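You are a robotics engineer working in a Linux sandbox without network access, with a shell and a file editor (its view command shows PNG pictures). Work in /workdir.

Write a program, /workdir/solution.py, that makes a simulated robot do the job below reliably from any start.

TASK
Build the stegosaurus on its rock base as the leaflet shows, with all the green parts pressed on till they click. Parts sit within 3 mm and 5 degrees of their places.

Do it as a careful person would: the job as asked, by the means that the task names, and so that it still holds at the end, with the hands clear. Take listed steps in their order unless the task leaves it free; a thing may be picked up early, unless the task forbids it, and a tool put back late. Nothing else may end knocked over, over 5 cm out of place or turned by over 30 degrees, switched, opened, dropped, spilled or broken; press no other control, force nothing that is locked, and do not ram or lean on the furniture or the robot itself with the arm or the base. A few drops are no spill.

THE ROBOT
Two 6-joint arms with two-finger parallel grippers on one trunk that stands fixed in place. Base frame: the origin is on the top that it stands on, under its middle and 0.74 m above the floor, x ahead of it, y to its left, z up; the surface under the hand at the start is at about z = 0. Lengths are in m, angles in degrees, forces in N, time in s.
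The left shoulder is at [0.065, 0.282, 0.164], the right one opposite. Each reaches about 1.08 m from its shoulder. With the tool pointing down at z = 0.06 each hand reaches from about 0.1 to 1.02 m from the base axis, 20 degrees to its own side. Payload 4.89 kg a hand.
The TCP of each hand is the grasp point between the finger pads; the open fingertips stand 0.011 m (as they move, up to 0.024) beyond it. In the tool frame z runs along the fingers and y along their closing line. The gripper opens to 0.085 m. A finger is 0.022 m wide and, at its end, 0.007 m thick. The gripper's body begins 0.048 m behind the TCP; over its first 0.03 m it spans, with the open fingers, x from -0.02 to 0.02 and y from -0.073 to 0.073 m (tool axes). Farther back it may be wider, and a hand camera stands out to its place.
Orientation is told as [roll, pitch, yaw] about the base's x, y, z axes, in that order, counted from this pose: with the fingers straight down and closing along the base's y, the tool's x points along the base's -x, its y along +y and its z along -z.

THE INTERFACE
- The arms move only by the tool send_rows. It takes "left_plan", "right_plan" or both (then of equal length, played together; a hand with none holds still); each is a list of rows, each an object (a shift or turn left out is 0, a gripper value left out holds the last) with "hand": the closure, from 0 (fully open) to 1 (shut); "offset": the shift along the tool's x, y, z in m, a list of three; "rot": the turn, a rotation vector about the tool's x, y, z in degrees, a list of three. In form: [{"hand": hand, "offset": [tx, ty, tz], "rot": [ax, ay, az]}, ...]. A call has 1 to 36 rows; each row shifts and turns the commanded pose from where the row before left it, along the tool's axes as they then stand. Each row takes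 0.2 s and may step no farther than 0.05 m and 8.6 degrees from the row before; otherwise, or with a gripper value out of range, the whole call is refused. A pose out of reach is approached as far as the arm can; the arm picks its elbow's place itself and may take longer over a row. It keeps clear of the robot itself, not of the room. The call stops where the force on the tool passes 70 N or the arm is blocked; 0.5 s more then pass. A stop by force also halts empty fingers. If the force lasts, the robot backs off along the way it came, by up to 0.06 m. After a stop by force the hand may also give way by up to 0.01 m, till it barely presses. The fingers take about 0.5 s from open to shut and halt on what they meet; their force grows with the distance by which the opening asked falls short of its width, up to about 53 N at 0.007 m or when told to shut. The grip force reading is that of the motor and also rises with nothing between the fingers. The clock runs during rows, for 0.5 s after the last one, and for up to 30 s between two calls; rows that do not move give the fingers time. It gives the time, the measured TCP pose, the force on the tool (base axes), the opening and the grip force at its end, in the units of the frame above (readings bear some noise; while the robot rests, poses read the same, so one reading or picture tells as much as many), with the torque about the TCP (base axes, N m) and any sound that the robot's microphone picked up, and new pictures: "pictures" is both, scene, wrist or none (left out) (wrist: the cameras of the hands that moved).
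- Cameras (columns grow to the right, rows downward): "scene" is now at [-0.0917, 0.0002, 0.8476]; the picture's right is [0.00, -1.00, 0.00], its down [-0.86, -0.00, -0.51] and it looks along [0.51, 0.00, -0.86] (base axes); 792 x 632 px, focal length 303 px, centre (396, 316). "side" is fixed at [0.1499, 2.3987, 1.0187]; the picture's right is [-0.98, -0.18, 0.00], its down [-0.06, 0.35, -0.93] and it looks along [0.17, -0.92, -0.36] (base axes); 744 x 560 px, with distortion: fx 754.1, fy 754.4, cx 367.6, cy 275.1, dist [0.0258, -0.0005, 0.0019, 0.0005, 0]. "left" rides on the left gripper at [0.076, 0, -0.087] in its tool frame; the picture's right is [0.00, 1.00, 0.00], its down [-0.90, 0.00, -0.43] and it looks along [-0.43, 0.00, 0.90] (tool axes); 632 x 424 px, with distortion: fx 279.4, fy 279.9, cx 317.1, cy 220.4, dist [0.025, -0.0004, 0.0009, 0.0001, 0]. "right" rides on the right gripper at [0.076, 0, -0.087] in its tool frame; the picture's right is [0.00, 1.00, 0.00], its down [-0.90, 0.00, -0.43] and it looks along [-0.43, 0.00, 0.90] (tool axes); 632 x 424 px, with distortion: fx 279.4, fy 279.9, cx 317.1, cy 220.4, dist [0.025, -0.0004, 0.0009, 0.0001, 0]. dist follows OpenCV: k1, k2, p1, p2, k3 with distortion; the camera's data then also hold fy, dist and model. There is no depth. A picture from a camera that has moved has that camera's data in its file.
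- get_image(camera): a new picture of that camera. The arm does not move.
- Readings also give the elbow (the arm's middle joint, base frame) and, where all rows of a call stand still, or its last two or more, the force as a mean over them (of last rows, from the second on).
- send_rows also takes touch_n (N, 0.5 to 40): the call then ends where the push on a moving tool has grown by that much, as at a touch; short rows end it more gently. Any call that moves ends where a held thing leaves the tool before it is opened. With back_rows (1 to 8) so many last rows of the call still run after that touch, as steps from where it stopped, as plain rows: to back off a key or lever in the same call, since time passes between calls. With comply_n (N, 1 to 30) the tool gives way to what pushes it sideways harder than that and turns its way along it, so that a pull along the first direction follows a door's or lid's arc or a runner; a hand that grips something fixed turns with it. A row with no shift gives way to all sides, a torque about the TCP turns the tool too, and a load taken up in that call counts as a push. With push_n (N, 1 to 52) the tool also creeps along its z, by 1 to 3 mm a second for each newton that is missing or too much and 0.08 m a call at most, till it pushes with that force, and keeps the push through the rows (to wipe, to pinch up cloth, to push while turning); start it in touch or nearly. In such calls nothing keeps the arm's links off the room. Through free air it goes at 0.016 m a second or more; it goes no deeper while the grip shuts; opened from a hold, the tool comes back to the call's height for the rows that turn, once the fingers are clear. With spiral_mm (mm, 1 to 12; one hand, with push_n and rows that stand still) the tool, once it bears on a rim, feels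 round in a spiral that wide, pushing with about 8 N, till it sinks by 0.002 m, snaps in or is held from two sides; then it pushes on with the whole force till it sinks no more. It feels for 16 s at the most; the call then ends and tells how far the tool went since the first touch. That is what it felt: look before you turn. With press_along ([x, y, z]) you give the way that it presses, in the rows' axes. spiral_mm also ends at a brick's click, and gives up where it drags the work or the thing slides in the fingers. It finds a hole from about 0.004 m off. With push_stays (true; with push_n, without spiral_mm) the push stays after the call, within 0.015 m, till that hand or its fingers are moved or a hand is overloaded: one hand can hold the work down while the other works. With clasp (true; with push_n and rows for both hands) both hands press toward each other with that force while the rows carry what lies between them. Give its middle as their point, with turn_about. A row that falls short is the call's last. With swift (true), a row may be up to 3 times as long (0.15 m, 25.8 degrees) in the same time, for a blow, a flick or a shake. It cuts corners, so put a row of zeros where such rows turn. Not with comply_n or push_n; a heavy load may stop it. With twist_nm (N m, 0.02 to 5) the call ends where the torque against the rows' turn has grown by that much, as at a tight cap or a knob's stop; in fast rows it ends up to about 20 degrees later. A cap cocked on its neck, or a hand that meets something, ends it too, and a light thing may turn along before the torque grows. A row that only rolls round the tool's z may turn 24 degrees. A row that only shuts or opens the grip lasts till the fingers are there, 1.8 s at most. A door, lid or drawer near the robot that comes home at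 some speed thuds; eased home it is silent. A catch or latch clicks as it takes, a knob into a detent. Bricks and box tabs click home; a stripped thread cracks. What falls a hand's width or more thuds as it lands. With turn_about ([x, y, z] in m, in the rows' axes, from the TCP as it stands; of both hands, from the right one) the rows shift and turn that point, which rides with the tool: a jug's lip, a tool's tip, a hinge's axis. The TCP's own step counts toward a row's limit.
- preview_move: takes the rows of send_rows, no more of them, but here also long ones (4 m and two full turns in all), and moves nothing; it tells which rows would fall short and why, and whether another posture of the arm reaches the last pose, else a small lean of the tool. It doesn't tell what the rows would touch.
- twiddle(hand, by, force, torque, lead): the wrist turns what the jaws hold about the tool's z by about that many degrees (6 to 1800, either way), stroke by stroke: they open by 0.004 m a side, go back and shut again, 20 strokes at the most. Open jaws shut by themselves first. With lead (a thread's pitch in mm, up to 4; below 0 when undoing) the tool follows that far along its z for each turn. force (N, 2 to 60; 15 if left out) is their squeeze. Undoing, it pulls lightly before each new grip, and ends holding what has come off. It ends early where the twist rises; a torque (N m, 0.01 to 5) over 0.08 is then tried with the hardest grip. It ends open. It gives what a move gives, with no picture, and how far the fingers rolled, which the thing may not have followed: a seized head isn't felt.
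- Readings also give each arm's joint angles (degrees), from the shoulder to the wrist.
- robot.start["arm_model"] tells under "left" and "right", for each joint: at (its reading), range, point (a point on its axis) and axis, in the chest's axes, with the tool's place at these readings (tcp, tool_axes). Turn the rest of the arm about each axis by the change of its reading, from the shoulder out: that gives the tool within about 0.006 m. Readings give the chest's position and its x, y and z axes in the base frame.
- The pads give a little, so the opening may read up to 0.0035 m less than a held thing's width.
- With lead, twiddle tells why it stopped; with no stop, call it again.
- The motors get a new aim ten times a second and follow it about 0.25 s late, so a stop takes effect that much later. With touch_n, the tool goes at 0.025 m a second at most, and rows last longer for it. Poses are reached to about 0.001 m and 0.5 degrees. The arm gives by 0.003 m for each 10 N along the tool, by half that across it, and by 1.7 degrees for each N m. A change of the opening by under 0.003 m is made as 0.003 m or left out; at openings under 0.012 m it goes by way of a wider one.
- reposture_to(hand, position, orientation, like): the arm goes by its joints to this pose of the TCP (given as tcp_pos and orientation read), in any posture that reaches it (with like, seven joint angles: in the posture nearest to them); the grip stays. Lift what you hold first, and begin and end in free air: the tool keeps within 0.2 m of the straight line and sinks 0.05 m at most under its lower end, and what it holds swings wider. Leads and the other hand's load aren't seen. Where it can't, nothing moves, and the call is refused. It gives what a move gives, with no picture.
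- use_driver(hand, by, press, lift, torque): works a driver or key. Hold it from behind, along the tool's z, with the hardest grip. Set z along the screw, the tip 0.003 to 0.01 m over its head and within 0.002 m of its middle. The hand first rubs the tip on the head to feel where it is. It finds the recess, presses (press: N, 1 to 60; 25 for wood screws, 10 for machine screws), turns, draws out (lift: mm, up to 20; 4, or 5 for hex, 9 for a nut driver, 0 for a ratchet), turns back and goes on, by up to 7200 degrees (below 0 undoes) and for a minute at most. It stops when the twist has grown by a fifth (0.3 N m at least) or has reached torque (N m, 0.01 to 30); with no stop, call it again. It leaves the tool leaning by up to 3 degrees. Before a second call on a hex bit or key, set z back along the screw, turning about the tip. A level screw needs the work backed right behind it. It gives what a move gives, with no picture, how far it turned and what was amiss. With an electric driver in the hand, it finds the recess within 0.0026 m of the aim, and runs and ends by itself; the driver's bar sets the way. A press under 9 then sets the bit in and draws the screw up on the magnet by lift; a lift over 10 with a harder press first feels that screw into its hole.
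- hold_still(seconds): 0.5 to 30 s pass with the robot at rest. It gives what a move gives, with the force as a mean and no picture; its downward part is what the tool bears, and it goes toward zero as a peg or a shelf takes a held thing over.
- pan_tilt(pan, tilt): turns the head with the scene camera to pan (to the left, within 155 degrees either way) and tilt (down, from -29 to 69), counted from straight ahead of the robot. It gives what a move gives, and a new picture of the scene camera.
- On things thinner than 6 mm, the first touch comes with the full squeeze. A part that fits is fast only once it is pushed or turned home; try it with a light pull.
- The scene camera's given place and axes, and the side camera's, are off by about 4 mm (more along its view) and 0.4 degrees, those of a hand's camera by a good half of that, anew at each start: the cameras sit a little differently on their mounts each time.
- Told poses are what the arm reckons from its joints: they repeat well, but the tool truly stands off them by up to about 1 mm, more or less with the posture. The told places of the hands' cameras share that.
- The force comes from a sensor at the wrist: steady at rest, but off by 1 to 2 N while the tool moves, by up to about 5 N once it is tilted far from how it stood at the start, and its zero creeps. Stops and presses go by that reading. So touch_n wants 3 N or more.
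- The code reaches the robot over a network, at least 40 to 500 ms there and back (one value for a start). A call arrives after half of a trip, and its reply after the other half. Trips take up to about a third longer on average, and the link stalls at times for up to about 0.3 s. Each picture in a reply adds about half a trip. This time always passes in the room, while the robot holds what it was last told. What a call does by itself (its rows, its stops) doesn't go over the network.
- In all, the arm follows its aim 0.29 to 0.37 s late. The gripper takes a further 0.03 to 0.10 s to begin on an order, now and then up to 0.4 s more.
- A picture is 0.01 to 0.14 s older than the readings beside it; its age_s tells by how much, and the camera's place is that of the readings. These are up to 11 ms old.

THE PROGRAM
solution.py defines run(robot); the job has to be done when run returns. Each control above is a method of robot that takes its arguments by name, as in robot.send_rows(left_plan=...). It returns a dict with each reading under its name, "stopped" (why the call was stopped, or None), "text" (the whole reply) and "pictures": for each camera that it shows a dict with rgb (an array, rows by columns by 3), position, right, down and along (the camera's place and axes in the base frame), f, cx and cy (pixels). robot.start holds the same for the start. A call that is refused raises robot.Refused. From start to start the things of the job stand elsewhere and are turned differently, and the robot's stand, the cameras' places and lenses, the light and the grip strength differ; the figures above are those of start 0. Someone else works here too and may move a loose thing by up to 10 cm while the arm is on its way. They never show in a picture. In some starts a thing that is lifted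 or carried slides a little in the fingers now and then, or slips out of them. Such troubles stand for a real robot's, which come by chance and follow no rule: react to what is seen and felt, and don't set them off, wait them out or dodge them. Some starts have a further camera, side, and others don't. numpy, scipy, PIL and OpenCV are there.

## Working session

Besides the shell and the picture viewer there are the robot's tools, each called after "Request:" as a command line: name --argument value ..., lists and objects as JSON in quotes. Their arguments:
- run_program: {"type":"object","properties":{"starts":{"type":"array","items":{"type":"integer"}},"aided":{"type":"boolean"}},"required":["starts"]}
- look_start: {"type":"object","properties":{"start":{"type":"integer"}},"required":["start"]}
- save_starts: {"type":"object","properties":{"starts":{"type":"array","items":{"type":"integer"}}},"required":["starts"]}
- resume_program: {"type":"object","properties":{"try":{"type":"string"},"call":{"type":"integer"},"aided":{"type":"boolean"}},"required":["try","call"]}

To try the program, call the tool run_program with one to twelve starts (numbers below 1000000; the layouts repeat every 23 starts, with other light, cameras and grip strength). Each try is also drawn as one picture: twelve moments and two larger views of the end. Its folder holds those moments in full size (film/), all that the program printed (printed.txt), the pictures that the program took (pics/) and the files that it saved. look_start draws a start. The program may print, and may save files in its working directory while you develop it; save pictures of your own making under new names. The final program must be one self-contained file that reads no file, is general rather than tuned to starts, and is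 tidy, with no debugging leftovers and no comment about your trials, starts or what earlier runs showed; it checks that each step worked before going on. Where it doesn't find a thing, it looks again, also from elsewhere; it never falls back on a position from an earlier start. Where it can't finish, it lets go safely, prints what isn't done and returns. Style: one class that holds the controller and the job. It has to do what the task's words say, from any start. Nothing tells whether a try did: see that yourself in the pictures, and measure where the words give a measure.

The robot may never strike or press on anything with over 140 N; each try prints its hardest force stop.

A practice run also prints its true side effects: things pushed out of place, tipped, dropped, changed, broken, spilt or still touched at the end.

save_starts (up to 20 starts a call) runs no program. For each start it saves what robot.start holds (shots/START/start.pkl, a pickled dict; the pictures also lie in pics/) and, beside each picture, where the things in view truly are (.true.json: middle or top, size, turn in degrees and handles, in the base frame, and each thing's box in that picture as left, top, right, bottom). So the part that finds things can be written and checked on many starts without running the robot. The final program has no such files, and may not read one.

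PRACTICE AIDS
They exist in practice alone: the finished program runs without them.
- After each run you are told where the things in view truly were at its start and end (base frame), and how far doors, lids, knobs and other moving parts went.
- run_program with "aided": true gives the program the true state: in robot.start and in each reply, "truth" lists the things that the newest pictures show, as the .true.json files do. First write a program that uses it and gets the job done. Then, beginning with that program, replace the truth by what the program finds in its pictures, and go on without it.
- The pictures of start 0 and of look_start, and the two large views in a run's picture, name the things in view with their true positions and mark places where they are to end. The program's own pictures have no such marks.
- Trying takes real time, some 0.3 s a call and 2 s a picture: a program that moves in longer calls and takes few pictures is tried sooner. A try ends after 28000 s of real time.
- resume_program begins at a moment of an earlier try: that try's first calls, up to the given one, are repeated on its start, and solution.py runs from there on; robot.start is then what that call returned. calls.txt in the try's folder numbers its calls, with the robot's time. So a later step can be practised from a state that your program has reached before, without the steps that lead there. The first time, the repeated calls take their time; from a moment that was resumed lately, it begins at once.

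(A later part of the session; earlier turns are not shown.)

```bash
cd /workdir; sed -n 420,860p dev/core.py
```

```text
        image = np.log(cv2.GaussianBlur(view.image, (0, 0), 1.0) + 15)
        field = (((cv2.Sobel(image, -1, 1, 0) + 1j * cv2.Sobel(image, -1, 0, 1)) / 8) ** 2).mean(2)
        field = field / (abs(field) + 0.012 ** 2)
        field = np.dstack([field.real, field.imag]).astype(np.float32)
        for score, yaw in zip(scores, yaws):
            turn = frame(yaw=yaw)
            spots = grid + apply(turn, points)
            at = pixels(view, spots)
            heading = -(unit(pixels(view, spots + apply(turn, along)) - at) @ [1, 1j]) ** 2
            seen = sample(field, at)
            score += (seen[..., 0] * heading.real + seen[..., 1] * heading.imag).mean(1)
    turn, spot = np.unravel_index(scores.argmax(), scores.shape)
    return frame(*grid[spot, 0], yaw=yaws[turn])


def from_table(kind):
    """Whether a kind of part is laid out on the table, not in the rack."""
    return KIT[kind].colour in ("green", "cream")


def middle(thing):
    return apply(thing.pose, KIT[thing.kind].middle)


def in_line(thing, eye, target):
    """Whether the line of sight to a target meets a thing."""
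    eye, target = apply(inv(thing.pose), [eye, target])
    return np.isfinite(cast(KIT[thing.kind].planes, eye, unit(target - eye)[None])[0][0])


# ---------------------------------------------------------------- parts that lie anyhow

def tangent_planes(view, contour):
    """Planes through the camera that touch a blob from all sides."""
    eye = view.camera[:3, 3]
    rays = unit(np.array([point_at(view, pixel, 0) for pixel in contour]) - eye)
    axis = unit(rays.mean(0))
    ways = Rotation.from_rotvec(np.radians(np.arange(0, 360, 20))[:, None] * axis).apply(
        unit(np.cross(axis, (0, 1, 0))))
    normals = unit(ways - ((rays / (rays @ axis)[:, None]) @ ways.T).max(0)[:, None] * axis)
    return np.c_[normals, normals @ eye]


def poses_between(corners, planes):
    """Some unlike poses in which a shape touches all the planes best."""
    corners = corners[ConvexHull(corners).vertices]

    def rank(turns):
        room = planes[:, 3] - (planes[:, :3] @ turns.as_matrix() @ corners.T).max(2)
        shifts = room @ np.linalg.pinv(planes[:, :3]).T
        order = abs(room - shifts @ planes[:, :3].T).mean(1).argsort()
        return turns[order], shifts[order]

    chance = np.random.default_rng(0)
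    turns = rank(Rotation.from_quat(chance.normal(size=(6000, 4))))[0]
    jitter = Rotation.from_rotvec(chance.normal(0, 0.08, (300, 3)))
    poses = []
    for _ in range(16):
        near, shifts = rank(jitter * turns[0])
        poses.append(frame(*shifts[0], *near[0].as_euler("xyz", degrees=True)))
        turns = turns[(turns * turns[0].inv()).magnitude() > 0.45]
    return poses


def rested(kind, pose):
    """The nearest pose in which a part rests on one of its faces, on the table, the rack or the base."""
    model = KIT[kind]
    sides, centre = ConvexHull(model.corners).equations, model.points.mean(0)
    feet = centre - sides[:, :3] * (sides[:, :3] @ centre + sides[:, 3])[:, None]
    normals = sides[(feet @ sides[:, :3].T + sides[:, 3]).max(1) < 1e-6, :3] @ pose[:3, :3].T
    lowest = normals[normals[:, 2].argmin()]
    turn = np.eye(4)
    turn[:3, :3] = Rotation.from_rotvec(unit(np.cross(lowest, (0, 0, -1))) * np.arccos(min(-lowest[2], 1))).as_matrix()
    pivot = frame(*apply(pose, centre))
    pose = pivot @ turn @ inv(pivot) @ pose
    height = apply(pose, model.corners)[:, 2].min()
    return frame(z=min((0, 10.2, 14), key=lambda floor: abs(floor - height)) - height) @ pose


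def pinches(part):
    """(merit, tool pose, width) for the ways to pinch a part between opposite faces."""
    model, far = KIT[part.kind], 1e5
    floor = max(apply(part.pose, model.corners)[:, 2].min(), 0)
    pitch = max(1, model.radius / 30)
    span = np.arange(-model.radius, model.radius, pitch)
    grid = np.stack(np.meshgrid(span, [0], span), -1).reshape(-1, 3)
    normals = model.planes[..., :3].reshape(-1, 3)
    normals = np.unique((normals * np.sign(normals @ (1, 0.3, 0.07))[:, None]).round(3), axis=0) @ part.pose[:3, :3].T
    for normal in unit(normals[abs(normals[:, 2]) < 0.7]):
        across = unit(np.cross(normal, (0, 0, -1)))
        axes = frame(*middle(part))
        axes[:3, :3] = np.c_[across, normal, np.cross(across, normal)]
        into = inv(part.pose) @ axes
        front, back = (far - cast(model.planes, apply(into, eye), unit(grid - eye) @ into[:3, :3].T)[0]
                       for eye in ((0, far, 0), (0, -far, 0)))
        solid = np.isfinite(front + back)
        cells, front, back = grid[solid], front[solid], back[solid]
        for lean in (0, 20, -20, 45, -45):
            leaning = axes @ frame(pitch=lean)
            x, _, z = apply(frame(pitch=-lean), cells).T
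            for shift in np.arange(x.min() - 7, x.max() + 7, 2 * pitch) if leaning[2, 2] < -0.65 else ():
                between = abs(x - shift) < 12
                for depth in pinch_depths(leaning, shift, z[between], front[between], back[between], floor):
                    covered = between & (z < depth + 1)
                    high, low = front[covered].max(), back[covered].max()
                    touched = (abs(x - shift) < 10) & (z < depth - 0.5) & (front + back > high + low - 0.6)
                    area = touched.sum() * pitch ** 2
                    if area >= 4 and high + low < 72:
                        merit = min(area, 40) / 10 - abs(cells[touched, 0].mean()) / 15 - 10 * (1 + leaning[2, 2])
                        tool = leaning @ frame(shift, (high - low) / 2, depth - reach(high + low))
                        yield from ((merit, tool @ frame(yaw=flip), round(high + low)) for flip in (0, 180))


def pinch_depths(axes, shift, z, front, back, floor):
    """How far along their axis the fingertips may go past a part: down to the floor, and less."""
    half = (front.max() + back.max()) / 2 + 12
    tips = apply(axes, block(shift, (front.max() - back.max()) / 2, 22, 2 * half, 0, 0))
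    deepest = min((tips[:, 2].min() - floor - 1) / -axes[2, 2], z.min() + 30)
    return [depth for depth in deepest - np.array([0, 5, 12]) if depth > z.min() + 2]


def can_stand(tool, width):
    """Whether a part can be stood on the table with the tool at this pose relative to it."""
    return tool[2, 2] < -0.64 and apply(tool, hand_shape(width + 8).corners)[:, 2].min() > -1


# ---------------------------------------------------------------- the job

def step(name, kind, hand, parent, x, y, z, depth, aid=None):
    return Record(name=name, kind=kind, hand=hand, parent=parent, seat=frame(x, y, z), depth=depth, aid=aid)


# The leaflet's steps: what goes where on what, how deep it sinks in, and how the other hand keeps the
# model from tipping meanwhile (by pressing on its back with so many newtons, or by holding its head).
STEPS = [
    step("plaque", "plaque", "left", "base", 0, -46, 6, 8),
    step("first front leg", "thin leg", "right", "base", -45, -13.5, 14, 6),
    step("second front leg", "thin leg", "right", "base", -45, 13.5, 14, 6),
    step("first hind leg", "thick leg", "right", "base", 45, -19, 14, 6),
    step("second hind leg", "thick leg", "right", "base", 45, 19, 14, 6),
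    step("belly", "belly", "right", "base", 0, 0, 50, 7),
    step("back", "back", "right", "belly", 0, 0, 24, 6),
    step("neck", "neck", "right", "belly", -71, 0, 24, 6, 25),
    step("tail", "tail", "left", "belly", 71, 0, 24, 6, 25),
    step("head", "head", "right", "neck", -73, 0, 5, 6, 50),
    step("front orange plate", "orange plate", "left", "back", -38, 0, 23, 10, "head"),
    step("red plate", "red plate", "left", "back", 0, 0, 27, 10, "head"),
    step("hind orange plate", "orange plate", "left", "back", 38, 0, 23, 10, "head"),
    step("pink neck plate", "pink plate", "left", "neck", -40, 0, 10, 10, "head"),
    step("yellow neck plate", "yellow plate", "left", "neck", -12, 0, 14, 10, "head"),
    step("yellow tail plate", "yellow plate", "left", "tail", 16, 0, 14, 10, "head"),
    step("pink tail plate", "pink plate", "left", "tail", 46, 0, 11.5, 10, "head"),
    step("inner spike", "spike", "left", "tail", 76, 0, 9, 10, "head"),
    step("outer spike", "spike", "left", "tail", 104, 0, 6.5, 10, "head"),
]
HAND = {each.kind: each.hand for each in STEPS}
SIDE = {"left": 1, "right": -1}
OTHER = {"left": "right", "right": "left"}
HIGH = 320.0  # the height of the TCP for looking over the table and for waiting
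# How far ahead, how far to its own side and how far turned a hand looks over the table.
LOOKOUTS = ((460, 240, 0), (440, 240, 50), (570, 300, 0), (420, 380, 0), (560, 120, 0), (600, 440, 0))
AREAS = {"base": ((360, 660), (-230, 150)), "rack": ((380, 680), (80, 480))}
SEEN = 0.5  # the share of a thing's edges that must be found where its pose puts them

# How far a pose may be off, along and about the axes of the table or the tool, before it is fitted to pictures.
ON_TABLE = (5, 5, 0.5, 0.2, 0.2, 8)
ON_MODEL = (1.5, 1.5, 0.8, 0.3, 0.3, 1.5)
IN_HAND = (1.5, 1.5, 0.5, 1.5, 1.5, 2)
SLID = (4, 1, 4, 2, 8, 3)
ROUGH = (6, 6, 4, 0.4, 0.4, 8)
RESTING = (5, 5, 0.1, 0.1, 0.1, 12)
ANYHOW = (4, 4, 4, 12, 12, 12)
MOUNT = (3, 3, 3, 0.4, 0.4, 0.4)


class Builder:
    """The controller of both arms, and the job. A step that goes wrong raises RuntimeError."""

    def __init__(self, robot):
        self.robot = robot
        self.start = self.reply = robot.start
        self.mount = {hand: inv(self.tool(hand)) @ camera_pose(robot.start["pictures"][hand]) for hand in SIDE}
        self.mount_error = {hand: np.eye(4) for hand in SIDE}
        self.tint = {}
        self.loose = []
        self.built = {}
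        self.rack = None
        self.stray = None
        self.leaflet = Record(kind="leaflet", pose=None, home=None)
        self.held = {hand: None for hand in SIDE}
        self.aid = {hand: None for hand in SIDE}
        self.clicked = False

    def things(self):
        return [*self.loose, *self.built.values(), *([self.rack] if self.rack else [])]

    def forget(self, part):
        self.loose = [thing for thing in self.loose if thing is not part]

    def lose(self, hand):
        """Notes that the hand's part is now astray, somewhere below the hand."""
        self.stray, self.held[hand] = self.held[hand], None
        self.stray.pose = self.tool(hand) @ self.stray.pose

    # ------------------------------------------------------------ moving

    def tool(self, hand):
        return frame(*1000 * np.array(self.reply[hand + "_tcp_pos"]), *self.reply[hand + "_orientation"]) @ DOWN

    def opening(self, hand):
        return 1000 * self.reply[hand + "_opening"]

    def send(self, hand, rows, **options):
        """Plays rows; returns whether they were ended by the touch or the fit that they felt for."""
        for first in range(0, len(rows), 36):
            chunk = {k: v for k, v in options.items() if k != "pictures" or first + 36 >= len(rows)}
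            self.reply = self.robot.send_rows(**{hand + "_plan": rows[first:first + 36]}, **chunk)
            self.clicked |= "snap" in self.reply["text"]
            part = self.held[hand]
            if part is not None and ("left the tool" in self.reply["text"] or self.opening(hand) < 1.5):
                self.lose(hand)
                raise RuntimeError(f"the {part.kind} slipped out of the fingers")
            if "out of reach" in self.reply["text"]:
                raise RuntimeError(f"the {hand} hand fell short")
            if self.reply["stopped"]:
                if "touch_n" in options or "spiral_mm" in options:
                    return True
                raise RuntimeError(self.reply["stopped"])
        return False

    def rows(self, hand, goals, stride=45.0, swing=8.4):
        """Rows along straight lines through the goals, turning the way that the wrist allows."""
        here, rows = unframe(self.tool(hand) @ DOWN), []
        free_yaw = here[5] - SIDE[hand] * self.reply[hand + "_joint angles"][-1]
        for goal in goals:
            there = unframe(goal @ DOWN)
            there[5] = free_yaw + wrap(there[5] - free_yaw)
            way = there - here
            if abs(way).max() < 0.01:
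                continue
            count = int(max(norm(way[:3]) / stride, abs(way[3:]).sum() / swing)) + 1
            poses = [frame(*here + way * k / count) @ DOWN for k in range(count + 1)]
            for before, after in zip(poses, poses[1:]):
                change = inv(before) @ after
                rows.append({"offset": (change[:3, 3] / 1000).tolist(),
                             "rot": Rotation.from_matrix(change[:3, :3]).as_rotvec(degrees=True).tolist()})
            here = there
        return rows

    def reaches(self, hand, *goals):
        reply = self.robot.preview_move(**{hand + "_plan": self.rows(hand, goals, 150, 35) or [{}]})
        return "short" not in reply["text"]

    def move(self, hand, *goals, opening=None, stride=45.0, still=0, **options):
        if len(goals) > 1 and not self.reaches(hand, *goals):
            raise RuntimeError(f"a place is out of the {hand} hand's reach")
        rows = self.rows(hand, goals, stride) + [{} for _ in range(still)] or [{}]
        if opening is not None:
            rows[0]["hand"] = float(np.clip(1 - opening / STROKE, 0, 1))
        return self.send(hand, rows, **options)

    def grip(self, hand, opening):
        self.move(hand, opening=opening, still=2)

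    def rise(self, hand, height, **options):
        self.move(hand, frame(z=height) @ self.tool(hand), stride=12, **options)

    def push(self, hand, force, seconds, **options):
        """Presses straight down, however the tool leans."""
        down = (-self.tool(hand)[2, :3]).tolist()
        return self.send(hand, [{} for _ in range(round(5 * seconds))], push_n=force, press_along=down, **options)

    def flying_height(self, hand, *poses):
        """The least height of the TCP at which the hand and its load clear what stands along a path."""
        load = self.held[hand]
        hanging = np.array([(0, 60, 25), (0, -60, 25)]) if load is None else apply(load.pose, KIT[load.kind].corners)
        below = max(-(hanging @ pose[2, :3]).min() for pose in poses)
        path = np.vstack([np.linspace(a[:2, 3], b[:2, 3], 12) for a, b in zip(poses, poses[1:])])
        top = 56.0
        for thing in self.things():
            points = apply(thing.pose, KIT[thing.kind].points[::4])
            near = norm(points[:, None, :2] - path, axis=2).min(1) < max(60, norm(hanging[:, :2], axis=1).max() + 25)
            top = points[near, 2].max(initial=top)
        return top + below + 15

    def route(self, hand, goal):
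        """The way to a pose: up, round the leaflet, over all else that stands, and down."""
        here = self.tool(hand)
        front = apply(self.leaflet.pose, KIT["leaflet"].corners)[:, 0].max() + 70
        path = [here, goal]
        if norm((goal - here)[:2, 3]) > 90:
            path[1:1] = [frame(max(0, front - pose[0, 3])) @ pose for pose in path]
        height = self.flying_height(hand, *path)
        heights = np.maximum(height, [here[2, 3]] * (len(path) // 2) + [goal[2, 3]] * (len(path) // 2))
        return [frame(z=z - pose[2, 3]) @ pose for z, pose in zip(heights, path)] + [goal]

    def clearance(self, tool, opening, *ignored):
        """The gap between the hand at a pose and the things around it."""
        planes = faces(gripper(opening) + [CAMERA])
        return min(outside(planes, apply(inv(tool) @ thing.pose, KIT[thing.kind].points))
                   for thing in self.things() + [self.leaflet] if all(thing is not other for other in ignored))

    def room(self, hand, pose):
        """The gap between an arm and the leaflet with the tool at a pose."""
        return leaflet_gap(self.leaflet.pose, arm_spheres(self.start, hand, pose))

    def park(self, hand):
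        spots = [frame(x, SIDE[hand] * y, HIGH) @ DOWN for x, y in ((500, 330), (440, 300), (470, 240))]
        goal = max(spots, key=lambda spot: min(self.room(hand, spot), 20))
        if norm((goal - self.tool(hand))[:3, 3]) > 10:
            self.move(hand, *self.route(hand, goal))

    # ------------------------------------------------------------ seeing

    def view_of(self, name):
        picture = self.reply["pictures"][name]
        image = cv2.GaussianBlur(picture["rgb"].astype(np.float32), (0, 0), 0.6)
        if name not in self.tint:
            self.tint[name] = np.median(((image + 4) / (image[..., 1:2] + 4)).reshape(-1, 3), axis=0)
        view = Record(hand=name, image=image, grey=self.tint[name] * np.median(image[:260, :, 1] + 4),
                      camera=camera_pose(picture), focal=np.array([picture["f"], picture.get("fy", picture["f"])]),
                      centre=np.array([picture["cx"], picture["cy"]]) - 0.5,
                      dist=picture.get("dist", np.zeros(5)))
        if name in SIDE:
            view.tool = self.tool(name)
            view.told = view.tool @ self.mount[name]
            view.camera = view.told @ self.mount_error[name]
            view.gripper = faces(gripper(self.opening(name)))
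        return view

    def look(self, hand, *goals, opening=None):
        self.move(hand, *goals, opening=opening, still=2, pictures="wrist")
        return self.view_of(hand)

    def surveys(self, hand, first=0):
        """Views over the table, one from each lookout that the leaflet leaves free."""
        for index, (x, y, yaw) in enumerate(LOOKOUTS[first:], first):
            goal = frame(x, SIDE[hand] * y, HIGH, pitch=15, yaw=SIDE[hand] * yaw) @ DOWN
            if index == 0 or self.room(hand, goal) > 12:
                yield self.look(hand, *self.route(hand, goal), opening=None if self.held[hand] else STROKE)

    def blockers(self, view, thing, pose):
        """What may hide a thing from a view."""
        found = [(view.gripper, view.tool)]
        load = self.held[view.hand]
        if load is not None and load is not thing:
            found.append((KIT[load.kind].planes, view.tool @ load.pose))
        eye, target = view.camera[:3, 3], apply(pose, KIT[thing.kind].middle)
        sight = eye + (target - eye) * np.linspace(0, 1, 12)[:, None]
        for other in self.things():
            model = KIT[other.kind]
            if other is not thing and norm(sight - middle(other), axis=1).min() < model.radius + KIT[thing.kind].radius:
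                found.append((model.planes, other.pose))
        return found

    def fit(self, thing, views, spread, radii=(5, 3, 2), calibrate=False):
        """Moves a thing's pose onto the edges in the views; returns the share of its edges that were found."""
        model, hand = KIT[thing.kind], views[0].hand
        carriers = [view.tool if thing is self.held[hand] else np.eye(4) for view in views]
        axes = np.eye(12)
        axes[:6, :6] = np.kron(np.eye(2), thing.pose[:3, :3])
        trust = axes.T @ np.diag(1 / np.r_[spread, MOUNT if calibrate else np.full(6, 1e-4)] ** 2) @ axes
        prior = thing.pose, np.eye(4) if calibrate else self.mount_error[hand]
        for radius in radii:
            matches = []
            for view, carrier in zip(views, carriers):
                view.camera = view.told @ self.mount_error[hand]
                pose = carrier @ thing.pose
                index, outline = visible_edges(view, thing.kind, pose, self.blockers(view, thing, pose))
                if len(index):
                    points = model.points[index]
                    at = pixels(view, apply(pose, points))
                    along = unit(pixels(view, apply(pose, points + 0.1 * model.along[index])) - at)
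                    worth = np.where(outline, 1.0, 0.3)
                    matches.append((view, carrier, points, worth, *find_edges(view, at, along, radius)))
            if not matches:
                return 0.0
            for _ in range(3):
                matrix = trust
                pull = trust @ np.r_[unframe(inv(prior[0]) @ thing.pose),
                                     unframe(inv(prior[1]) @ self.mount_error[hand])]
                found = expected = 0.0
                for view, carrier, points, worth, edges, normals, weights in matches:
                    to_camera = inv(view.told @ self.mount_error[hand]) @ carrier @ thing.pose
                    local = apply(to_camera, points)
                    miss = ((project(view, local) - edges) * normals).sum(1)
                    slope = view.focal * normals / local[:, 2:]
                    slope = np.c_[slope, -(slope * local[:, :2]).sum(1) / local[:, 2]]
                    own = slope @ to_camera[:3, :3]
                    jacobian = np.c_[own, np.radians(np.cross(points, own)),
                                     -slope, -np.radians(np.cross(local, slope))]
                    weight = worth * weights / (1 + (miss / (0.2 * radius)) ** 2) / 0.6 ** 2
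                    matrix = matrix + jacobian.T @ (jacobian * weight[:, None])
                    pull = pull + jacobian.T @ (weight * miss)
                    found += (worth * np.exp(-(miss / 0.8) ** 2) * (weights > 0.15)).sum()
                    expected += worth.sum()
                change = -np.linalg.solve(matrix, pull)
                thing.pose = thing.pose @ frame(*change[:6])
                if calibrate:
                    self.mount_error[hand] = self.mount_error[hand] @ frame(*change[6:])
        return found / max(expected, 10)

    def agreement(self, thing, view):
        """The share of a thing's edges that a view shows at about its pose."""
        pose = thing.pose
        share = self.fit(thing, [view], (0.3, 0.3, 0.3, 0.2, 0.2, 0.3), (2,))
        thing.pose = pose
        return share

    def fit_best(self, thing, views, spread, guesses, radii=(8, 4, 2), enough=1.0):
        """As fit, from each of some first guesses in turn until one is good enough."""
        results = []
        for thing.pose in guesses:
            results.append((self.fit(thing, views, spread, radii), thing.pose))
            if results[-1][0] > enough:
                break
        share, thing.pose = max(results, key=lambda result: result[0])
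        return share

    def search(self, thing, views, spread):
        """As fit, for a thing that may stand some way off."""
        guesses = [thing.pose @ frame(x, y) for x, y in product((0, 5, -5), repeat=2)]
        return self.fit_best(thing, views, spread, guesses, enough=0.66)

    def fit_either_way(self, thing, views, spread):
        """As fit, for a thing that looks much the same from both ends."""
        turned = thing.pose @ frame(2 * KIT[thing.kind].middle[0], yaw=180)
        return self.fit_best(thing, views, spread, (thing.pose, turned), (5, 3, 2))

    def fit_leg(self, leg, views):
        """As fit, for a leg whose kind and turn are not known yet."""
        x, y = leg.pose[:2, 3]
        results = []
        for leg.kind in ("thin leg", "thick leg"):
            for yaw in range(0, 180, 20):
                leg.pose = frame(x, y, yaw=yaw)
                results.append((self.fit(leg, views, (2, 2, 0.3, 0.2, 0.2, 8), (4, 2)), leg.kind, leg.pose))
        share, leg.kind, leg.pose = max(results, key=lambda result: result[0])
        return share

    def take_stock(self, view):
```

```bash
cd /workdir; sed -n 860,1200p dev/core.py
```

```text
    def take_stock(self, view):
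        """Notes the loose parts that a view shows standing on the table."""
        eye = view.camera[:3, 3]
        for kind, pose, _ in standing_parts(view):
            part = Record(kind=kind, pose=pose)
            if any(in_line(thing, eye, middle(part)) for thing in (self.leaflet, *self.built.values())):
                continue
            known = [thing for thing in self.loose if norm(middle(thing) - middle(part)) < 22]
            part.range = norm(middle(part) - eye)
            if any(thing.range < part.range and norm(middle(thing) - middle(part)) < 6 for thing in known):
                continue
            for thing in known:
                self.forget(thing)
            part.share = self.fit_leg(part, [view]) if "leg" in kind else self.fit_either_way(part, [view], ON_TABLE)
            self.loose += [part] if part.share > 0.35 else known

    def take_rack_stock(self, view):
        """Notes which parts stand in the rack's slots."""
        self.loose = [thing for thing in self.loose if from_table(thing.kind)]
        masks = {kind: colour_mask(view, KIT[kind].colour) for kind in HAND if not from_table(kind)}
        found = []
        for place in RACK_SLOTS:
            parts = [Record(kind=kind, pose=self.rack.pose @ place, share=0, range=0) for kind in masks]
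            for part in parts:
                drawn = silhouette(view, KIT[part.kind].solids, part.pose)
                if part.kind == "spike" or masks[part.kind][drawn].sum() > 0.4 * drawn.sum():
                    part.share = self.fit(part, [view], (0.5, 0.5, 0.3, 1, 1, 1), (3, 2))
            found.append(max(parts, key=lambda part: part.share))
        self.loose += [part for part in found if part.share > SEEN]

    def locate(self, thing, views):
        """Finds the base or the rack afresh, in the first of the views that shows it."""
        xs, ys = (np.arange(*limits, 5) for limits in AREAS[thing.kind])
        for view in views:
            thing.pose = find_outline([view], thing.kind, xs, ys, range(0, KIT[thing.kind].period, 4))
            if thing.kind == "base":
                self.follow(thing)
            if self.fit_either_way(thing, [view], ROUGH) > SEEN or self.search(thing, [view], ROUGH) > SEEN:
                thing.pose = frame(z=-thing.pose[2, 3]) @ upright(thing.pose)
                return
        raise RuntimeError(f"the {thing.kind} is not to be seen")

    def follow(self, part):
        """Moves all that is built along with one part whose pose has been measured."""
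        x, y, _, _, _, yaw = unframe(upright(part.pose) @ inv(part.place))
        for other in self.built.values():
            if other is not part:
                other.pose = frame(x, y, yaw=yaw) @ other.place

    def measure_model(self, name, views):
        """Fits a part of the model to the views; returns whether it was found about where it was."""
        part = self.built[name]
        before = part.pose
        if self.search(part, views, ON_MODEL) < SEEN:
            part.pose = before
            return False
        self.follow(part)
        return True

    def find_model(self, hand):
        self.locate(self.built["base"], self.surveys(hand))
        self.follow(self.built["base"])

    # ------------------------------------------------------------ getting ready

    def find_leaflet(self):
        """Measures where the leaflet stands; returns each hand's view over the table."""
        self.move("left", pictures="scene")
        scene = self.view_of("scene")
        self.leaflet.pose = find_outline(
            [scene], "leaflet", np.arange(180, 420, 5), np.arange(-240, 241, 8), range(66, 116, 2))
        views = {hand: next(self.surveys(hand)) for hand in SIDE}
        x, y, _, _, _, yaw = unframe(self.leaflet.pose)
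        self.leaflet.pose = find_outline([scene, *views.values()], "leaflet", x + np.arange(-12, 13, 2),
                                         y + np.arange(-90, 91, 3), yaw + np.arange(-3, 3.1, 0.5))
        return views

    def prepare(self):
        views = self.find_leaflet()
        self.leaflet.home = self.leaflet.pose
        self.rack = Record(kind="rack", pose=np.eye(4))
        self.built["base"] = Record(kind="base", pose=np.eye(4), place=np.eye(4))
        self.locate(self.rack, chain([views["left"]], self.surveys("left", 1)))
        self.locate(self.built["base"], chain([views["right"]], self.surveys("right", 1)))
        for view in chain(views.values(), islice(self.surveys("right", 1), 1)):
            self.take_stock(view)
        self.make_room()
        for hand in ("right", "left"):
            self.park(OTHER[hand])
            self.calibrate(hand)

    def calibrate(self, hand):
        """Finds how the hand's camera truly sits, from views all round the base."""
        base = self.built["base"]
        for _ in range(3):
            x, y = base.pose[:2, 3]
            views, places = [], []
            for z, pitch, yaw in ((110, 0, 100), (75, -12, 35), (75, 12, -30), (75, -12, -90), (75, 0, -145)):
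                goal = frame(x, y, z, pitch=pitch, yaw=SIDE[hand] * yaw) @ DOWN
                views.append(self.look(hand, *([goal] if views else self.route(hand, goal))))
                if self.search(base, views[-1:], ROUGH) < 0.4:
                    break
                places.append(base.pose[:3, 3])
            else:
                matrix = np.vstack([np.c_[np.eye(3, 2), -view.told[:3, :3]] for view in views])
                x, y, *shift = np.linalg.lstsq(matrix, np.concatenate(places), rcond=None)[0]
                base.pose, self.mount_error[hand] = frame(x, y, yaw=unframe(base.pose)[5]), frame(*shift)
                self.fit(base, views, ON_TABLE, (4, 3, 2), calibrate=True)
                if all(self.agreement(base, view) > SEEN for view in views):
                    return
            self.mount_error[hand] = np.eye(4)
            self.find_model(hand)
        raise RuntimeError(f"the {hand} camera could not be calibrated")

    def working_poses(self):
        """(hand, pose) for the places that the job takes the hands to."""
        base = self.built["base"].pose
        spots = [(HAND[part.kind], *middle(part)[:2], 27) for part in self.loose]
        spots += [("left", *(self.rack.pose @ place)[:2, 3], 40) for place in RACK_SLOTS]
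        for side in (1, -1):
            spots += [("right", *apply(base, (x, side * 40, z))) for x, z in ((45, 55), (-45, 55), (-144, 100))]
            spots += [("left", *apply(base, (x, side * 46, z))) for x, z in ((0, 45), (-111, 120), (175, 110))]
        holding = base @ frame(-144, 0, 79) @ head_grip(35) @ frame(z=-55)
        return [(hand, frame(x, y, z) @ DOWN) for hand, x, y, z in spots] + [("right", holding)]

    def better_place(self):
        """Where to slide the leaflet's stand if it is in the way of an arm, else None."""
        spheres = np.vstack([arm_spheres(self.start, hand, pose) for hand, pose in self.working_poses()])
        here = self.leaflet.pose
        gap = leaflet_gap(here, spheres)
        if gap > 14:
            return None
        points = apply(inv(here), np.vstack([apply(thing.pose, KIT[thing.kind].points) for thing in self.things()]))
        options = []
        for along, back in product(range(-160, 161, 10), (0, 15, -15, 30, -30)):
            swept = faces([np.vstack([block(0, 90, 420, 180, -1, 60) + end for end in (0, (along, back, 0))])])
            room = min(leaflet_gap(here @ frame(along, back), spheres), 2 * outside(swept, points))
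            options.append((min(room, 28) - 0.03 * np.hypot(along, back) - 0.05 * abs(back), room, along, back))
        _, room, along, back = max(options)
        return here @ frame(along, back) if room > gap + 8 else None

    def make_room(self):
        for _ in range(3):
            goal = self.better_place()
            if goal is None:
                return
            self.slide_leaflet(goal)

    def slide_leaflet(self, goal):
        """Takes the leaflet by its top edge and slides it, with its stand, to a pose."""
        hand = "left" if (self.leaflet.pose + goal)[1, 3] < 0 else "right"
        side = SIDE[hand]
        for each in SIDE:
            self.park(each)
        for along, lean in ((110, 30), (150, 30), (110, 45), (180, 20), (180, 40)):
            grip = BOARD @ frame(side * along, 1.5, 300, pitch=side * lean) @ frame(yaw=90 - 90 * side) @ DOWN
            first, last = self.leaflet.pose @ grip, goal @ grip
            before, after = first @ frame(z=-70), last @ frame(z=-70)
            ahead = frame(420 - before[0, 3], z=30) @ before
            if self.reaches(hand, ahead, before, first, last, after):
                break
        else:
            raise RuntimeError("the leaflet is out of reach")
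        self.move(hand, ahead, before, opening=60)
        if not self.move(hand, first, stride=10, touch_n=5):
            self.grip(hand, 0)
            self.move(hand, last, stride=6)
            self.leaflet.pose = goal
            self.grip(hand, 60)
        after = self.tool(hand) @ frame(z=-70)
        self.move(hand, after, frame(420 - after[0, 3], z=30) @ after)
        self.park(hand)
        self.find_leaflet()

    # ------------------------------------------------------------ taking a part

    def find_on_table(self, hand, kind):
        """A standing part of a kind, and a view of it from close by."""
        last_seen = [thing for thing in self.loose if thing.kind == kind]
        for overview in chain([None], self.surveys(hand)):
            if overview:
                self.take_stock(overview)
            for _ in range(4):
                guesses = [thing for thing in self.loose if thing.kind == kind
                           or "leg" in kind and "leg" in thing.kind and thing.range > 300]
                if not guesses:
                    break
                guess = min(guesses, key=lambda thing: (thing.kind != kind, -thing.share))
                x, y, _ = middle(guess)
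                yaw = (90 if KIT[kind].period == 180 else unframe(guess.pose)[5]) - KIT[kind].grip.turn
                view = self.look(hand, *self.route(hand, frame(max(x, 300), y, 120, yaw=yaw) @ DOWN), opening=STROKE)
                self.forget(guess)
                self.take_stock(view)
                for part in self.loose:
                    if part.kind == kind and part.share > SEEN and norm(middle(part) - middle(guess)) < 22:
                        return part, view
        self.stray = Record(kind=kind, pose=(last_seen + [self.built["base"]])[0].pose)
        raise RuntimeError(f"no standing {kind} is to be seen")

    def find_in_rack(self, hand, kind):
        """A part of a kind in the rack, and a view of it."""
        for shift in (0, 40, -40):
            x, y, _, _, _, yaw = unframe(self.rack.pose @ frame(shift))
            goal = frame(x, y, 130, yaw=wrap(yaw - 90, 180)) @ DOWN
            view = self.look(hand, *self.route(hand, goal), opening=STROKE)
            if self.search(self.rack, [view], ON_TABLE) < 0.45:
                self.locate(self.rack, self.surveys(hand))
                continue
            self.take_rack_stock(view)
            parts = [part for part in self.loose if part.kind == kind]
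            if parts:
                return max(parts, key=lambda part: part.share), view
        self.stray = Record(kind=kind, pose=self.rack.pose)
        raise RuntimeError(f"no {kind} is to be seen in the rack")

    def grasp(self, part, lean):
        """The tool's pose for taking a standing part."""
        grip = KIT[part.kind].grip
        x, y, z = apply(part.pose, (grip.x, 0, grip.tip + 11 * np.sin(np.radians(abs(lean)))))
        return frame(x, y, z, pitch=lean, yaw=unframe(part.pose)[5] - grip.turn) @ frame(z=reach(grip.width)) @ DOWN

    def choose_grasp(self, hand, part, above):
        """The lean and opening with which the hand gets at a part best."""
        options = []
        for lean in (0, 15, -15, 30, -30):
            for margin in (14, 9):
                opening = KIT[part.kind].grip.width + margin
                gap = self.clearance(self.grasp(part, lean), opening, part)
                options.append((min(gap, 2) - 0.03 * abs(lean) + 0.02 * margin, lean, opening))
        for _, lean, opening in sorted(options, reverse=True):
            grasp = self.grasp(part, lean)
            if self.reaches(hand, above @ grasp, frame(-3, z=-3) @ grasp, frame(z=70) @ grasp):
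                return lean, opening
        raise RuntimeError(f"the {part.kind} is out of reach")

    def take(self, step):
        hand, model = step.hand, KIT[step.kind]
        on_table = from_table(step.kind)
        if self.stray:
            part, view = self.stray, self.stray.view
        else:
            part, view = (self.find_on_table if on_table else self.find_in_rack)(hand, step.kind)
            if on_table and self.room(hand, self.grasp(part, 0)) < 5 and self.better_place() is not None:
                raise RuntimeError("the leaflet is in the way")
        if model.period == 180 and (inv(part.pose) @ self.built["base"].pose)[0, 0] < 0:
            part.pose = part.pose @ frame(yaw=180)
        above = frame(z=model.corners[:, 2].max() - model.grip.tip + 10)
        lean, opening = self.choose_grasp(hand, part, above)
        goal = above @ self.grasp(part, lean)
        close = self.look(hand, *(self.route(hand, goal) if self.stray else [goal]), opening=opening)
        self.fit(part, [view, close], ON_TABLE if on_table else ON_MODEL, (3, 2))
        if self.agreement(part, close) < 0.4:
            self.forget(part)
            raise RuntimeError(f"the {step.kind} is no longer where it was")
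        grasp = self.grasp(part, lean)
        self.move(hand, above @ grasp)
        self.pick_up(hand, part, grasp, model.grip.width)

    def close_on(self, hand, kind, grasp, width):
        """Feels forward to a grasp and shuts the fingers on a part."""
        start, opening = self.tool(hand), self.opening(hand)
        if not self.move(hand, grasp, stride=10, touch_n=6) or norm((self.tool(hand) - grasp)[:3, 3]) < 3:
            self.grip(hand, 0)
            if -4 < self.opening(hand) - width < 3:
                return
            self.grip(hand, opening)
        self.move(hand, start, stride=10)
        raise RuntimeError(f"the fingers did not get hold of the {kind}")

    def pick_up(self, hand, part, grasp, width):
        self.close_on(hand, part.kind, grasp, width)
        self.forget(part)
        part.pose = inv(self.tool(hand)) @ part.pose
        self.held[hand], self.stray = part, None
        self.move(hand, frame(z=15) @ self.tool(hand), stride=6)

    # ------------------------------------------------------------ a part that went astray

    def unknown_blobs(self, view, kind):
        """(place, contour) of the patches of a kind's colour that no known thing accounts for."""
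        model = KIT[kind]
        known = silhouette(view, gripper(self.opening(view.hand))[:-1], view.tool)
        for thing in self.things():
            other = KIT[thing.kind]
            if other.colour == model.colour and apply(inv(view.camera) @ thing.pose, other.corners)[:, 2].min() > 20:
                known |= silhouette(view, other.solids, thing.pose)
        mask = colour_mask(view, model.colour) & (1 - cv2.dilate(known.astype(np.uint8), np.ones((7, 7), np.uint8)))
        for operation, size in ((cv2.MORPH_OPEN, 3), (cv2.MORPH_CLOSE, 9)):
            mask = cv2.morphologyEx(mask, operation, np.ones((size, size), np.uint8))
        for contour in cv2.findContours(mask, cv2.RETR_EXTERNAL, cv2.CHAIN_APPROX_SIMPLE)[0]:
            centre, radius = cv2.minEnclosingCircle(contour)
            spot = point_at(view, np.array(centre), 12)
            scale = apply(inv(view.camera), spot)[2] / view.focal[0]
            if (0.25 < radius * scale / model.radius < 2 and cv2.contourArea(contour) * scale ** 2 > 25
                    and 200 < spot[0] < 700 and -300 < SIDE[view.hand] * spot[1] < 650
                    and not in_line(self.leaflet, view.camera[:3, 3], spot)):
                yield spot, contour[:, 0].astype(float)

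    def views_round(self, hand, spot):
        """Three views of a spot from all round, from as low as the hand and the arm can go."""
        for z in range(100, 301, 40):
            goals = [frame(max(spot[0], 310), spot[1], z, yaw=SIDE[hand] * yaw) @ DOWN for yaw in range(90, -131, -55)]
            if all(self.clearance(goal, STROKE) > 12 and self.room(hand, goal) > 5 for goal in goals):
                break
        return [self.look(hand, *self.route(hand, goal), opening=STROKE) for goal in goals[::2]]

    def fit_stray(self, views, spot):
        """Finds how the stray part lies near a spot; returns the share of its edges that were found."""
        part, model = self.stray, KIT[self.stray.kind]
        planes, guesses = [], [part.pose]
        for view in views:
            blobs = [(norm((place - spot)[:2]), contour) for place, contour in self.unknown_blobs(view, part.kind)]
            distance, contour = min(blobs, key=lambda blob: blob[0], default=(np.inf, None))
            if distance < 45:
                planes.append(tangent_planes(view, contour))
        if len(planes) > 1:
            guesses += poses_between(model.corners, np.vstack(planes))
            if not from_table(part.kind):
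                guesses += poses_between(model.corners[model.corners[:, 2] > 8], np.vstack(planes))
        free, pose = self.fit_best(part, views, ANYHOW, guesses, (6, 4, 2), 0.85), part.pose
        resting = self.fit_best(part, views, RESTING, [rested(part.kind, each) for each in [pose] + guesses],
                                (6, 4, 2), min(free, 0.85))
        if resting > free - 0.06 or apply(pose, model.corners)[:, 2].min() < -4:
            return resting
        part.pose = pose
        return free

    def find_stray(self, hand):
        """Looks for the stray part where it was last, then wherever its colour shows."""
        pose, last = self.stray.pose, middle(self.stray)
        spots, tried, overviews = [last], [], self.surveys(hand)
        while len(tried) < 8:
            spots = [spot for spot in spots if all(norm((spot - other)[:2]) > 25 for other in tried)]
            if spots:
                tried.append(min(spots, key=lambda spot: norm((spot - last)[:2])))
                views = self.views_round(hand, tried[-1])
                if self.fit_stray(views, tried[-1]) > SEEN:
                    self.stray.view = max(views, key=lambda view: self.agreement(self.stray, view))
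                    return
                self.stray.pose = pose
            else:
```

```bash
cd /workdir; sed -n 1200,1540p dev/core.py
```

```text
            else:
                views = list(islice(overviews, 1))
                if not views:
                    break
            spots += [spot for view in views for spot, _ in self.unknown_blobs(view, self.stray.kind)]
        kind, self.stray = self.stray.kind, None
        raise RuntimeError(f"the stray {kind} is not to be seen")

    def is_clear(self, model, pose, gap, *more):
        """Whether a shape at a pose keeps a gap to the things around it."""
        near = sorted((norm(middle(thing) - apply(pose, model.middle)) - KIT[thing.kind].radius, index, thing)
                      for index, thing in enumerate([*self.things(), self.leaflet, *more]))
        return all(gap_between(model, pose, KIT[thing.kind], thing.pose) > gap
                   for distance, _, thing in near if distance < model.radius + gap)

    def taking_grips(self, kind, tool, width):
        """The grasps, relative to a part, with which the other hand can take it from a tool that holds it."""
        grasps = (frame(z=rise) @ self.grasp(Record(kind=kind, pose=np.eye(4)), lean) @ frame(yaw=flip)
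                  for rise, lean, flip in product((0, 5), (0, 20, -20, 35, -35), (0, 180)))
        taker, giver = hand_shape(KIT[kind].grip.width + 10), hand_shape(width + 8)
        return (grasp for grasp in grasps
                if grasp[:3, 2] @ tool[:3, 2] > -0.45 and gap_between(taker, grasp, giver, tool) > 1.5)

    def choose_pinch(self, hand, part):
        """A pinch from which the part can be stood up, else one to hand it over, else any that moves it."""
        options = sorted(pinches(part), key=lambda option: -option[0])
        for suits in (can_stand, lambda *hold: next(self.taking_grips(part.kind, *hold), None) is not None, None):
            for _, tool, width in options:
                opened, model = tool @ frame(z=reach(width) - reach(width + 8)), hand_shape(width + 8)
                if (apply(opened, model.corners)[:, 2].min() > -0.5
                        and (suits is None or suits(inv(part.pose) @ tool, width))
                        and self.is_clear(model, opened, 0, part) and self.room(hand, tool) > 3
                        and self.reaches(hand, *self.route(hand, tool @ frame(z=-50)), tool)):
                    return tool, width
        raise RuntimeError(f"the fingers cannot get at the {part.kind}")

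    def hand_over(self, giver, grasps):
        """Passes the held part to the other hand, the two tools leaning towards each other."""
        taker, part = OTHER[giver], self.held[giver]
        width, hold = KIT[part.kind].grip.width, inv(part.pose)
        for (x, swivel), grasp in product(((560, 0), (560, 30), (560, -30), (480, 0), (620, 0)), grasps):
            up, left = -unit(hold[:3, 2] + grasp[:3, 2]), SIDE[giver] * unit(grasp[:3, 2] - hold[:3, 2])
            axes = frame(*KIT[part.kind].middle)
            axes[:3, :3] = np.c_[np.cross(left, up), left, up]
            place = frame(x, 0, 215, yaw=swivel) @ inv(axes)
            goals = {giver: place @ hold, taker: place @ grasp}
            if all(self.room(hand, goal) > 5 and self.is_clear(hand_shape(width + 10), goal, 8)
                   and self.reaches(hand, *self.route(hand, goal @ frame(z=-70)), goal) for hand, goal in goals.items()):
                break
        else:
            raise RuntimeError(f"the hands cannot meet to pass the {part.kind}")
        self.move(giver, *self.route(giver, goals[giver]))
        pose = self.tool(giver) @ part.pose
        self.move(taker, *self.route(taker, pose @ grasp @ frame(z=-70)), opening=width + 10)
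        self.close_on(taker, part.kind, pose @ grasp, width)
        part.pose = inv(self.tool(taker)) @ self.tool(giver) @ part.pose
        self.held[giver], self.held[taker] = None, part
        self.grip(giver, self.opening(giver) + 8)
        self.move(giver, self.tool(giver) @ frame(z=-70), stride=12)
        self.park(giver)

    def free_spots(self):
        """Places on the table, the roomiest first."""
        spots = np.array(list(product(range(350, 621, 30), range(-420, 421, 30))))
        free = np.full(len(spots), 100.0)
        for thing in self.things() + [self.leaflet]:
            sides = ConvexHull(apply(thing.pose, KIT[thing.kind].corners)[:, :2]).equations
            free = np.minimum(free, (spots @ sides[:, :2].T + sides[:, 2]).max(1))
        return spots[np.argsort(0.1 * abs(spots - (480, 0)).sum(1) - free)]

    def set_down(self, hand):
        """Puts the held part on a free spot of the table, upright if the grip allows it."""
        part, width = self.held[hand], round(self.opening(hand))
        model = KIT[part.kind]
        stance = np.eye(4) if can_stand(inv(part.pose), width) else DOWN @ part.pose
        stance = frame(*-apply(stance, model.middle)[:2], -apply(stance, model.corners)[:, 2].min()) @ stance
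        for (x, y), yaw in product(self.free_spots(), (90, -90, 0, 180)):
            place = frame(x, y, yaw=yaw) @ stance
            goal = place @ inv(part.pose)
            if (self.is_clear(model, place, 15) and self.is_clear(hand_shape(width + 10), goal, 10)
                    and self.room(hand, goal) > 5 and self.room(HAND[part.kind], frame(x, y, 30) @ DOWN) > 5
                    and self.reaches(hand, *self.route(hand, frame(z=20) @ goal), frame(z=-12) @ goal)):
                break
        else:
            raise RuntimeError(f"there is no free spot for the {part.kind}")
        self.move(hand, *self.route(hand, frame(z=20) @ goal))
        self.move(hand, frame(z=-12) @ goal, stride=3, touch_n=4)
        self.push(hand, 1, 1.4)
        self.lose(hand)
        self.grip(hand, width + 10)
        self.move(hand, self.tool(hand) @ frame(z=-45), stride=12)

    def stand_up(self, hand):
        """Sees to it that the stray part stands upright where the hand can take it."""
        self.park(OTHER[hand])
        for _ in range(5):
            self.find_stray(hand)
            part = self.stray
            if part.pose[2, 2] > 0.998 and self.is_clear(
                    hand_shape(KIT[part.kind].grip.width + 9), self.grasp(part, 0), 0.5):
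                part.pose = upright(part.pose)
                return
            tool, width = self.choose_pinch(hand, part)
            self.move(hand, *self.route(hand, tool @ frame(z=-50)), opening=width + 8)
            self.pick_up(hand, part, tool, width)
            hold = inv(part.pose)
            grasps = [] if can_stand(hold, width) else list(self.taking_grips(part.kind, hold, width))
            if grasps:
                self.hand_over(hand, grasps)
            self.set_down(OTHER[hand] if grasps else hand)
            self.park(OTHER[hand])
        raise RuntimeError(f"the {self.stray.kind} will not stand")

    # ------------------------------------------------------------ holding the model

    def give_aid(self, hand, aid):
        """Has the hand hold the model as a step needs it, or wait aside."""
        if self.aid[hand] != aid:
            self.withdraw(hand)
        if aid is None:
            self.park(hand)
        elif self.aid[hand] is None:
            self.park(OTHER[hand])
            (self.hold_head if aid == "head" else self.hold_down)(hand, aid)

    def approach_model(self, hand, name, pose, opening):
        """Brings the hand to a pose relative to a part of the model, and measures that part from there."""
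        for _ in range(3):
            view = self.look(hand, *self.route(hand, self.built[name].pose @ pose), opening=opening)
            if self.measure_model(name, [view]):
                return upright(self.built[name].pose)
            self.find_model(hand)
        raise RuntimeError(f"the {name} is not to be seen on the model")

    def hold_down(self, hand, force):
        side = SIDE[hand]
        spot = frame(side * 40, 0, 31, pitch=side * 15) @ frame(z=reach(0) + 4, yaw=90 + 90 * side) @ DOWN
        back = self.approach_model(hand, "back", frame(z=45) @ spot, 0)
        self.aid[hand] = force
        self.move(hand, back @ spot, stride=15)
        self.push(hand, 8, 2)
        if abs((self.tool(hand) - back @ spot)[2, 3] + 5) > 4:
            raise RuntimeError("the fingers missed the model's back")
        self.push(hand, force, 1.6, push_stays=True)

    def hold_head(self, hand, aid):
        neck = self.approach_model(hand, "neck", frame(-73, 0, 70) @ frame(pitch=-20) @ DOWN, 45)
        head = neck @ inv(self.built["neck"].place) @ self.built["head"].place
        for lean in (50, 45, 40, 35, 30):
            flatter = head @ head_grip(lean + 4)
            if self.room(hand, flatter @ frame(z=-55)) > 5 and self.reaches(hand, flatter @ frame(z=-55), flatter):
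                break
        grip = head @ head_grip(lean)
        self.aid[hand] = aid
        self.move(hand, grip @ frame(z=-55))
        self.move(hand, grip, stride=10, touch_n=5)
        self.grip(hand, 0)
        if abs(self.opening(hand) - KIT["head"].grip.width) > 4:
            raise RuntimeError("the fingers missed the model's head")

    def withdraw(self, hand):
        if self.aid[hand] == "head":
            self.grip(hand, 45)
            self.move(hand, self.tool(hand) @ frame(z=-60), stride=15)
        elif self.aid[hand]:
            self.move(hand, frame(z=55) @ self.tool(hand), stride=6)
        self.aid[hand] = None

    # ------------------------------------------------------------ fitting a part

    def measure_load(self, hand, views, doubtful):
        """Finds how the part sits in the fingers, where it may have slid."""
        part = self.held[hand]
        gripped = part.pose
        share, fitted = self.fit(part, views, IN_HAND), part.pose
        # Too little of a thin part shows between the fingers to search widely without cause.
        if share < 0.6 and (doubtful or from_table(part.kind)):
            guesses = [frame(x, 0, z + 15, pitch=pitch) @ frame(z=-15) @ gripped
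                       for pitch, x, z in product((0, 12, -12, 24, -24), (0, 6, -6), (0, 6, -4, 12))]
            if self.fit_best(part, views, SLID, guesses, enough=0.75) < max(0.6, share + 0.15):
                part.pose = fitted

    def aim(self, step, doubtful):
        """Measures the held part and its seat from both sides; returns the seat's pose."""
        hand, part, parent = step.hand, self.held[step.hand], self.built[step.parent]
        for _ in range(3):
            seat = upright(parent.pose @ step.seat)
            spots = [seat @ frame(y=side * 40) @ inv(part.pose) for side in (1, -1)]
            spots.sort(key=lambda spot: norm((spot - self.tool(hand))[:2, 3]))
            lift = frame(z=self.flying_height(hand, *spots) - spots[0][2, 3])
            views = [self.look(hand, *self.route(hand, lift @ spots[0])), self.look(hand, lift @ spots[1])]
            self.measure_load(hand, views, doubtful)
            if self.measure_model(step.parent, views):
                seat = upright(parent.pose @ step.seat)
                self.move(hand, lift @ seat @ inv(part.pose))
                return seat
            if self.aid[OTHER[hand]] is None:
                self.find_model(hand)
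        raise RuntimeError(f"the {step.parent} is not to be seen on the model")

    def insert(self, hand, seat, depth, spiral):
        """Lowers the held part onto its seat and feels it in; returns whether it went in."""
        part = self.held[hand]

        def gap():
            return (self.tool(hand) @ part.pose - seat)[2, 3]

        self.move(hand, frame(z=depth + 2.5) @ seat @ inv(part.pose), stride=12, still=1, touch_n=5)
        self.push(hand, 6, 0.4 * depth + 0.4)
        touch = gap()
        if touch < -4:
            raise RuntimeError(f"the {part.kind} met no seat")
        if 2.8 < touch < depth - 2.8:
            self.push(hand, 9, 1.6)
        found = gap() <= 2.8 or self.push(hand, 8, 0.6, spiral_mm=spiral)
        if found and KIT[part.kind].colour == "green":
            if not self.clicked:
                self.push(hand, 26 if gap() <= 2.8 else 18, 2)
            return self.clicked or gap() < max(touch - 1, depth - 1.5)
        if found and gap() > 2.5:
            self.push(hand, 9, 1.6)
        if found and gap() < max(depth - 4, touch - depth + 2.5):
            return True
        if touch > depth + 1.5:
            part.pose = frame(z=touch - depth) @ part.pose
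        return False

    def press_home(self, step):
        """Presses a green part from above with shut fingers until it clicks."""
        hand, part, model = step.hand, self.built[step.name], KIT[step.kind]
        top = part.pose @ frame(model.grip.x, 0, model.corners[:, 2].max() + reach(0), yaw=-model.grip.turn) @ DOWN
        self.rise(hand, top[2, 3] + 15 - self.tool(hand)[2, 3])
        self.move(hand, frame(z=15) @ top, opening=0, still=3)
        self.move(hand, frame(z=8) @ top)
        self.push(hand, 8, 2.4)
        if -4 < (self.tool(hand) - top)[2, 3] < 7:
            for force in (30, 40, 51):
                if not self.clicked:
                    self.push(hand, force, 1.8)
        self.push(hand, 1, 1.6)

    def inspect(self, step):
        """Looks whether a part sits on its seat."""
        hand, part, parent = step.hand, self.built[step.name], self.built[step.parent]
        self.rise(hand, self.flying_height(hand, self.tool(hand), self.tool(hand)) - self.tool(hand)[2, 3])
        over = self.tool(hand)
        for side in (1, -1):
            view = self.look(hand, frame(*parent.pose[:3, 1] * side * 40) @ over)
            if self.measure_model(step.parent, [view]):
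                share = self.fit(part, [view], ON_MODEL)
                error = unframe(inv(parent.pose @ step.seat) @ part.pose)
                self.follow(parent)
                if share > 0.4 and norm(error[:3]) < 3 and norm(error[3:]) < 5:
                    return True
        return False

    def attach(self, step):
        hand, model = step.hand, KIT[step.kind]
        part, green = self.held[hand], model.colour == "green"
        self.clicked = False
        for spiral in (3, 5):
            seat = self.aim(step, spiral > 3)
            fitted = self.insert(hand, seat, step.depth, spiral)
            self.push(hand, 1, 1.4)
            if fitted:
                break
            self.rise(hand, step.depth + 8)
        else:
            raise RuntimeError(f"the {step.name} does not go in")
        self.held[hand], self.built[step.name] = None, part
        part.pose, part.place = seat, self.built[step.parent].place @ step.seat
        self.grip(hand, model.grip.width + 9)
        for _ in range(3):
            if green and not self.clicked:
                self.press_home(step)
            if self.inspect(step) and (self.clicked or not green):
                return
        raise RuntimeError(f"the {step.name} is not fast on its seat")

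    # ------------------------------------------------------------ the whole job

    def stand_down(self):
        """Frees both hands and takes them out of the way."""
        for hand in sorted(SIDE, key=lambda hand: self.held[hand] is not None):
            self.withdraw(hand)
            self.rise(hand, 20)
            if self.held[hand]:
                self.set_down(hand)
            self.park(hand)

    def do(self, step):
        for attempt in range(7):
            try:
                if attempt:
                    self.stand_down()
                    self.make_room()
                if self.stray:
                    self.stand_up(step.hand)
                self.withdraw(step.hand)
                self.give_aid(OTHER[step.hand], step.aid)
                self.take(step)
                return self.attach(step)
            except RuntimeError as trouble:
                print(f"{step.name}, attempt {attempt + 1}: {trouble}")
                self.stray = self.built.pop(step.name, self.stray)
        raise RuntimeError(f"the {step.name} could not be fitted")

    def tidy(self):
        """Takes the hands clear and sees that the leaflet stands where it stood."""
        self.stand_down()
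        self.find_leaflet()
        for _ in range(3):
            error = unframe(inv(self.leaflet.home) @ self.leaflet.pose)
            if norm(error[:2]) < 20 and abs(error[5]) < 6:
                return
            self.slide_leaflet(self.leaflet.home)

    def build(self):
        self.prepare()
        for each in STEPS:
            self.do(each)

    def run(self):
        for task in (self.build, self.tidy):
            try:
                task()
            except (RuntimeError, self.robot.Refused) as trouble:
                print(f"Stopped: {trouble}")
        missing = [each.name for each in STEPS if each.name not in self.built]
        print("Not fitted: " + ", ".join(missing) if missing else "The stegosaurus is built.")


def run(robot):
    Builder(robot).run()
```

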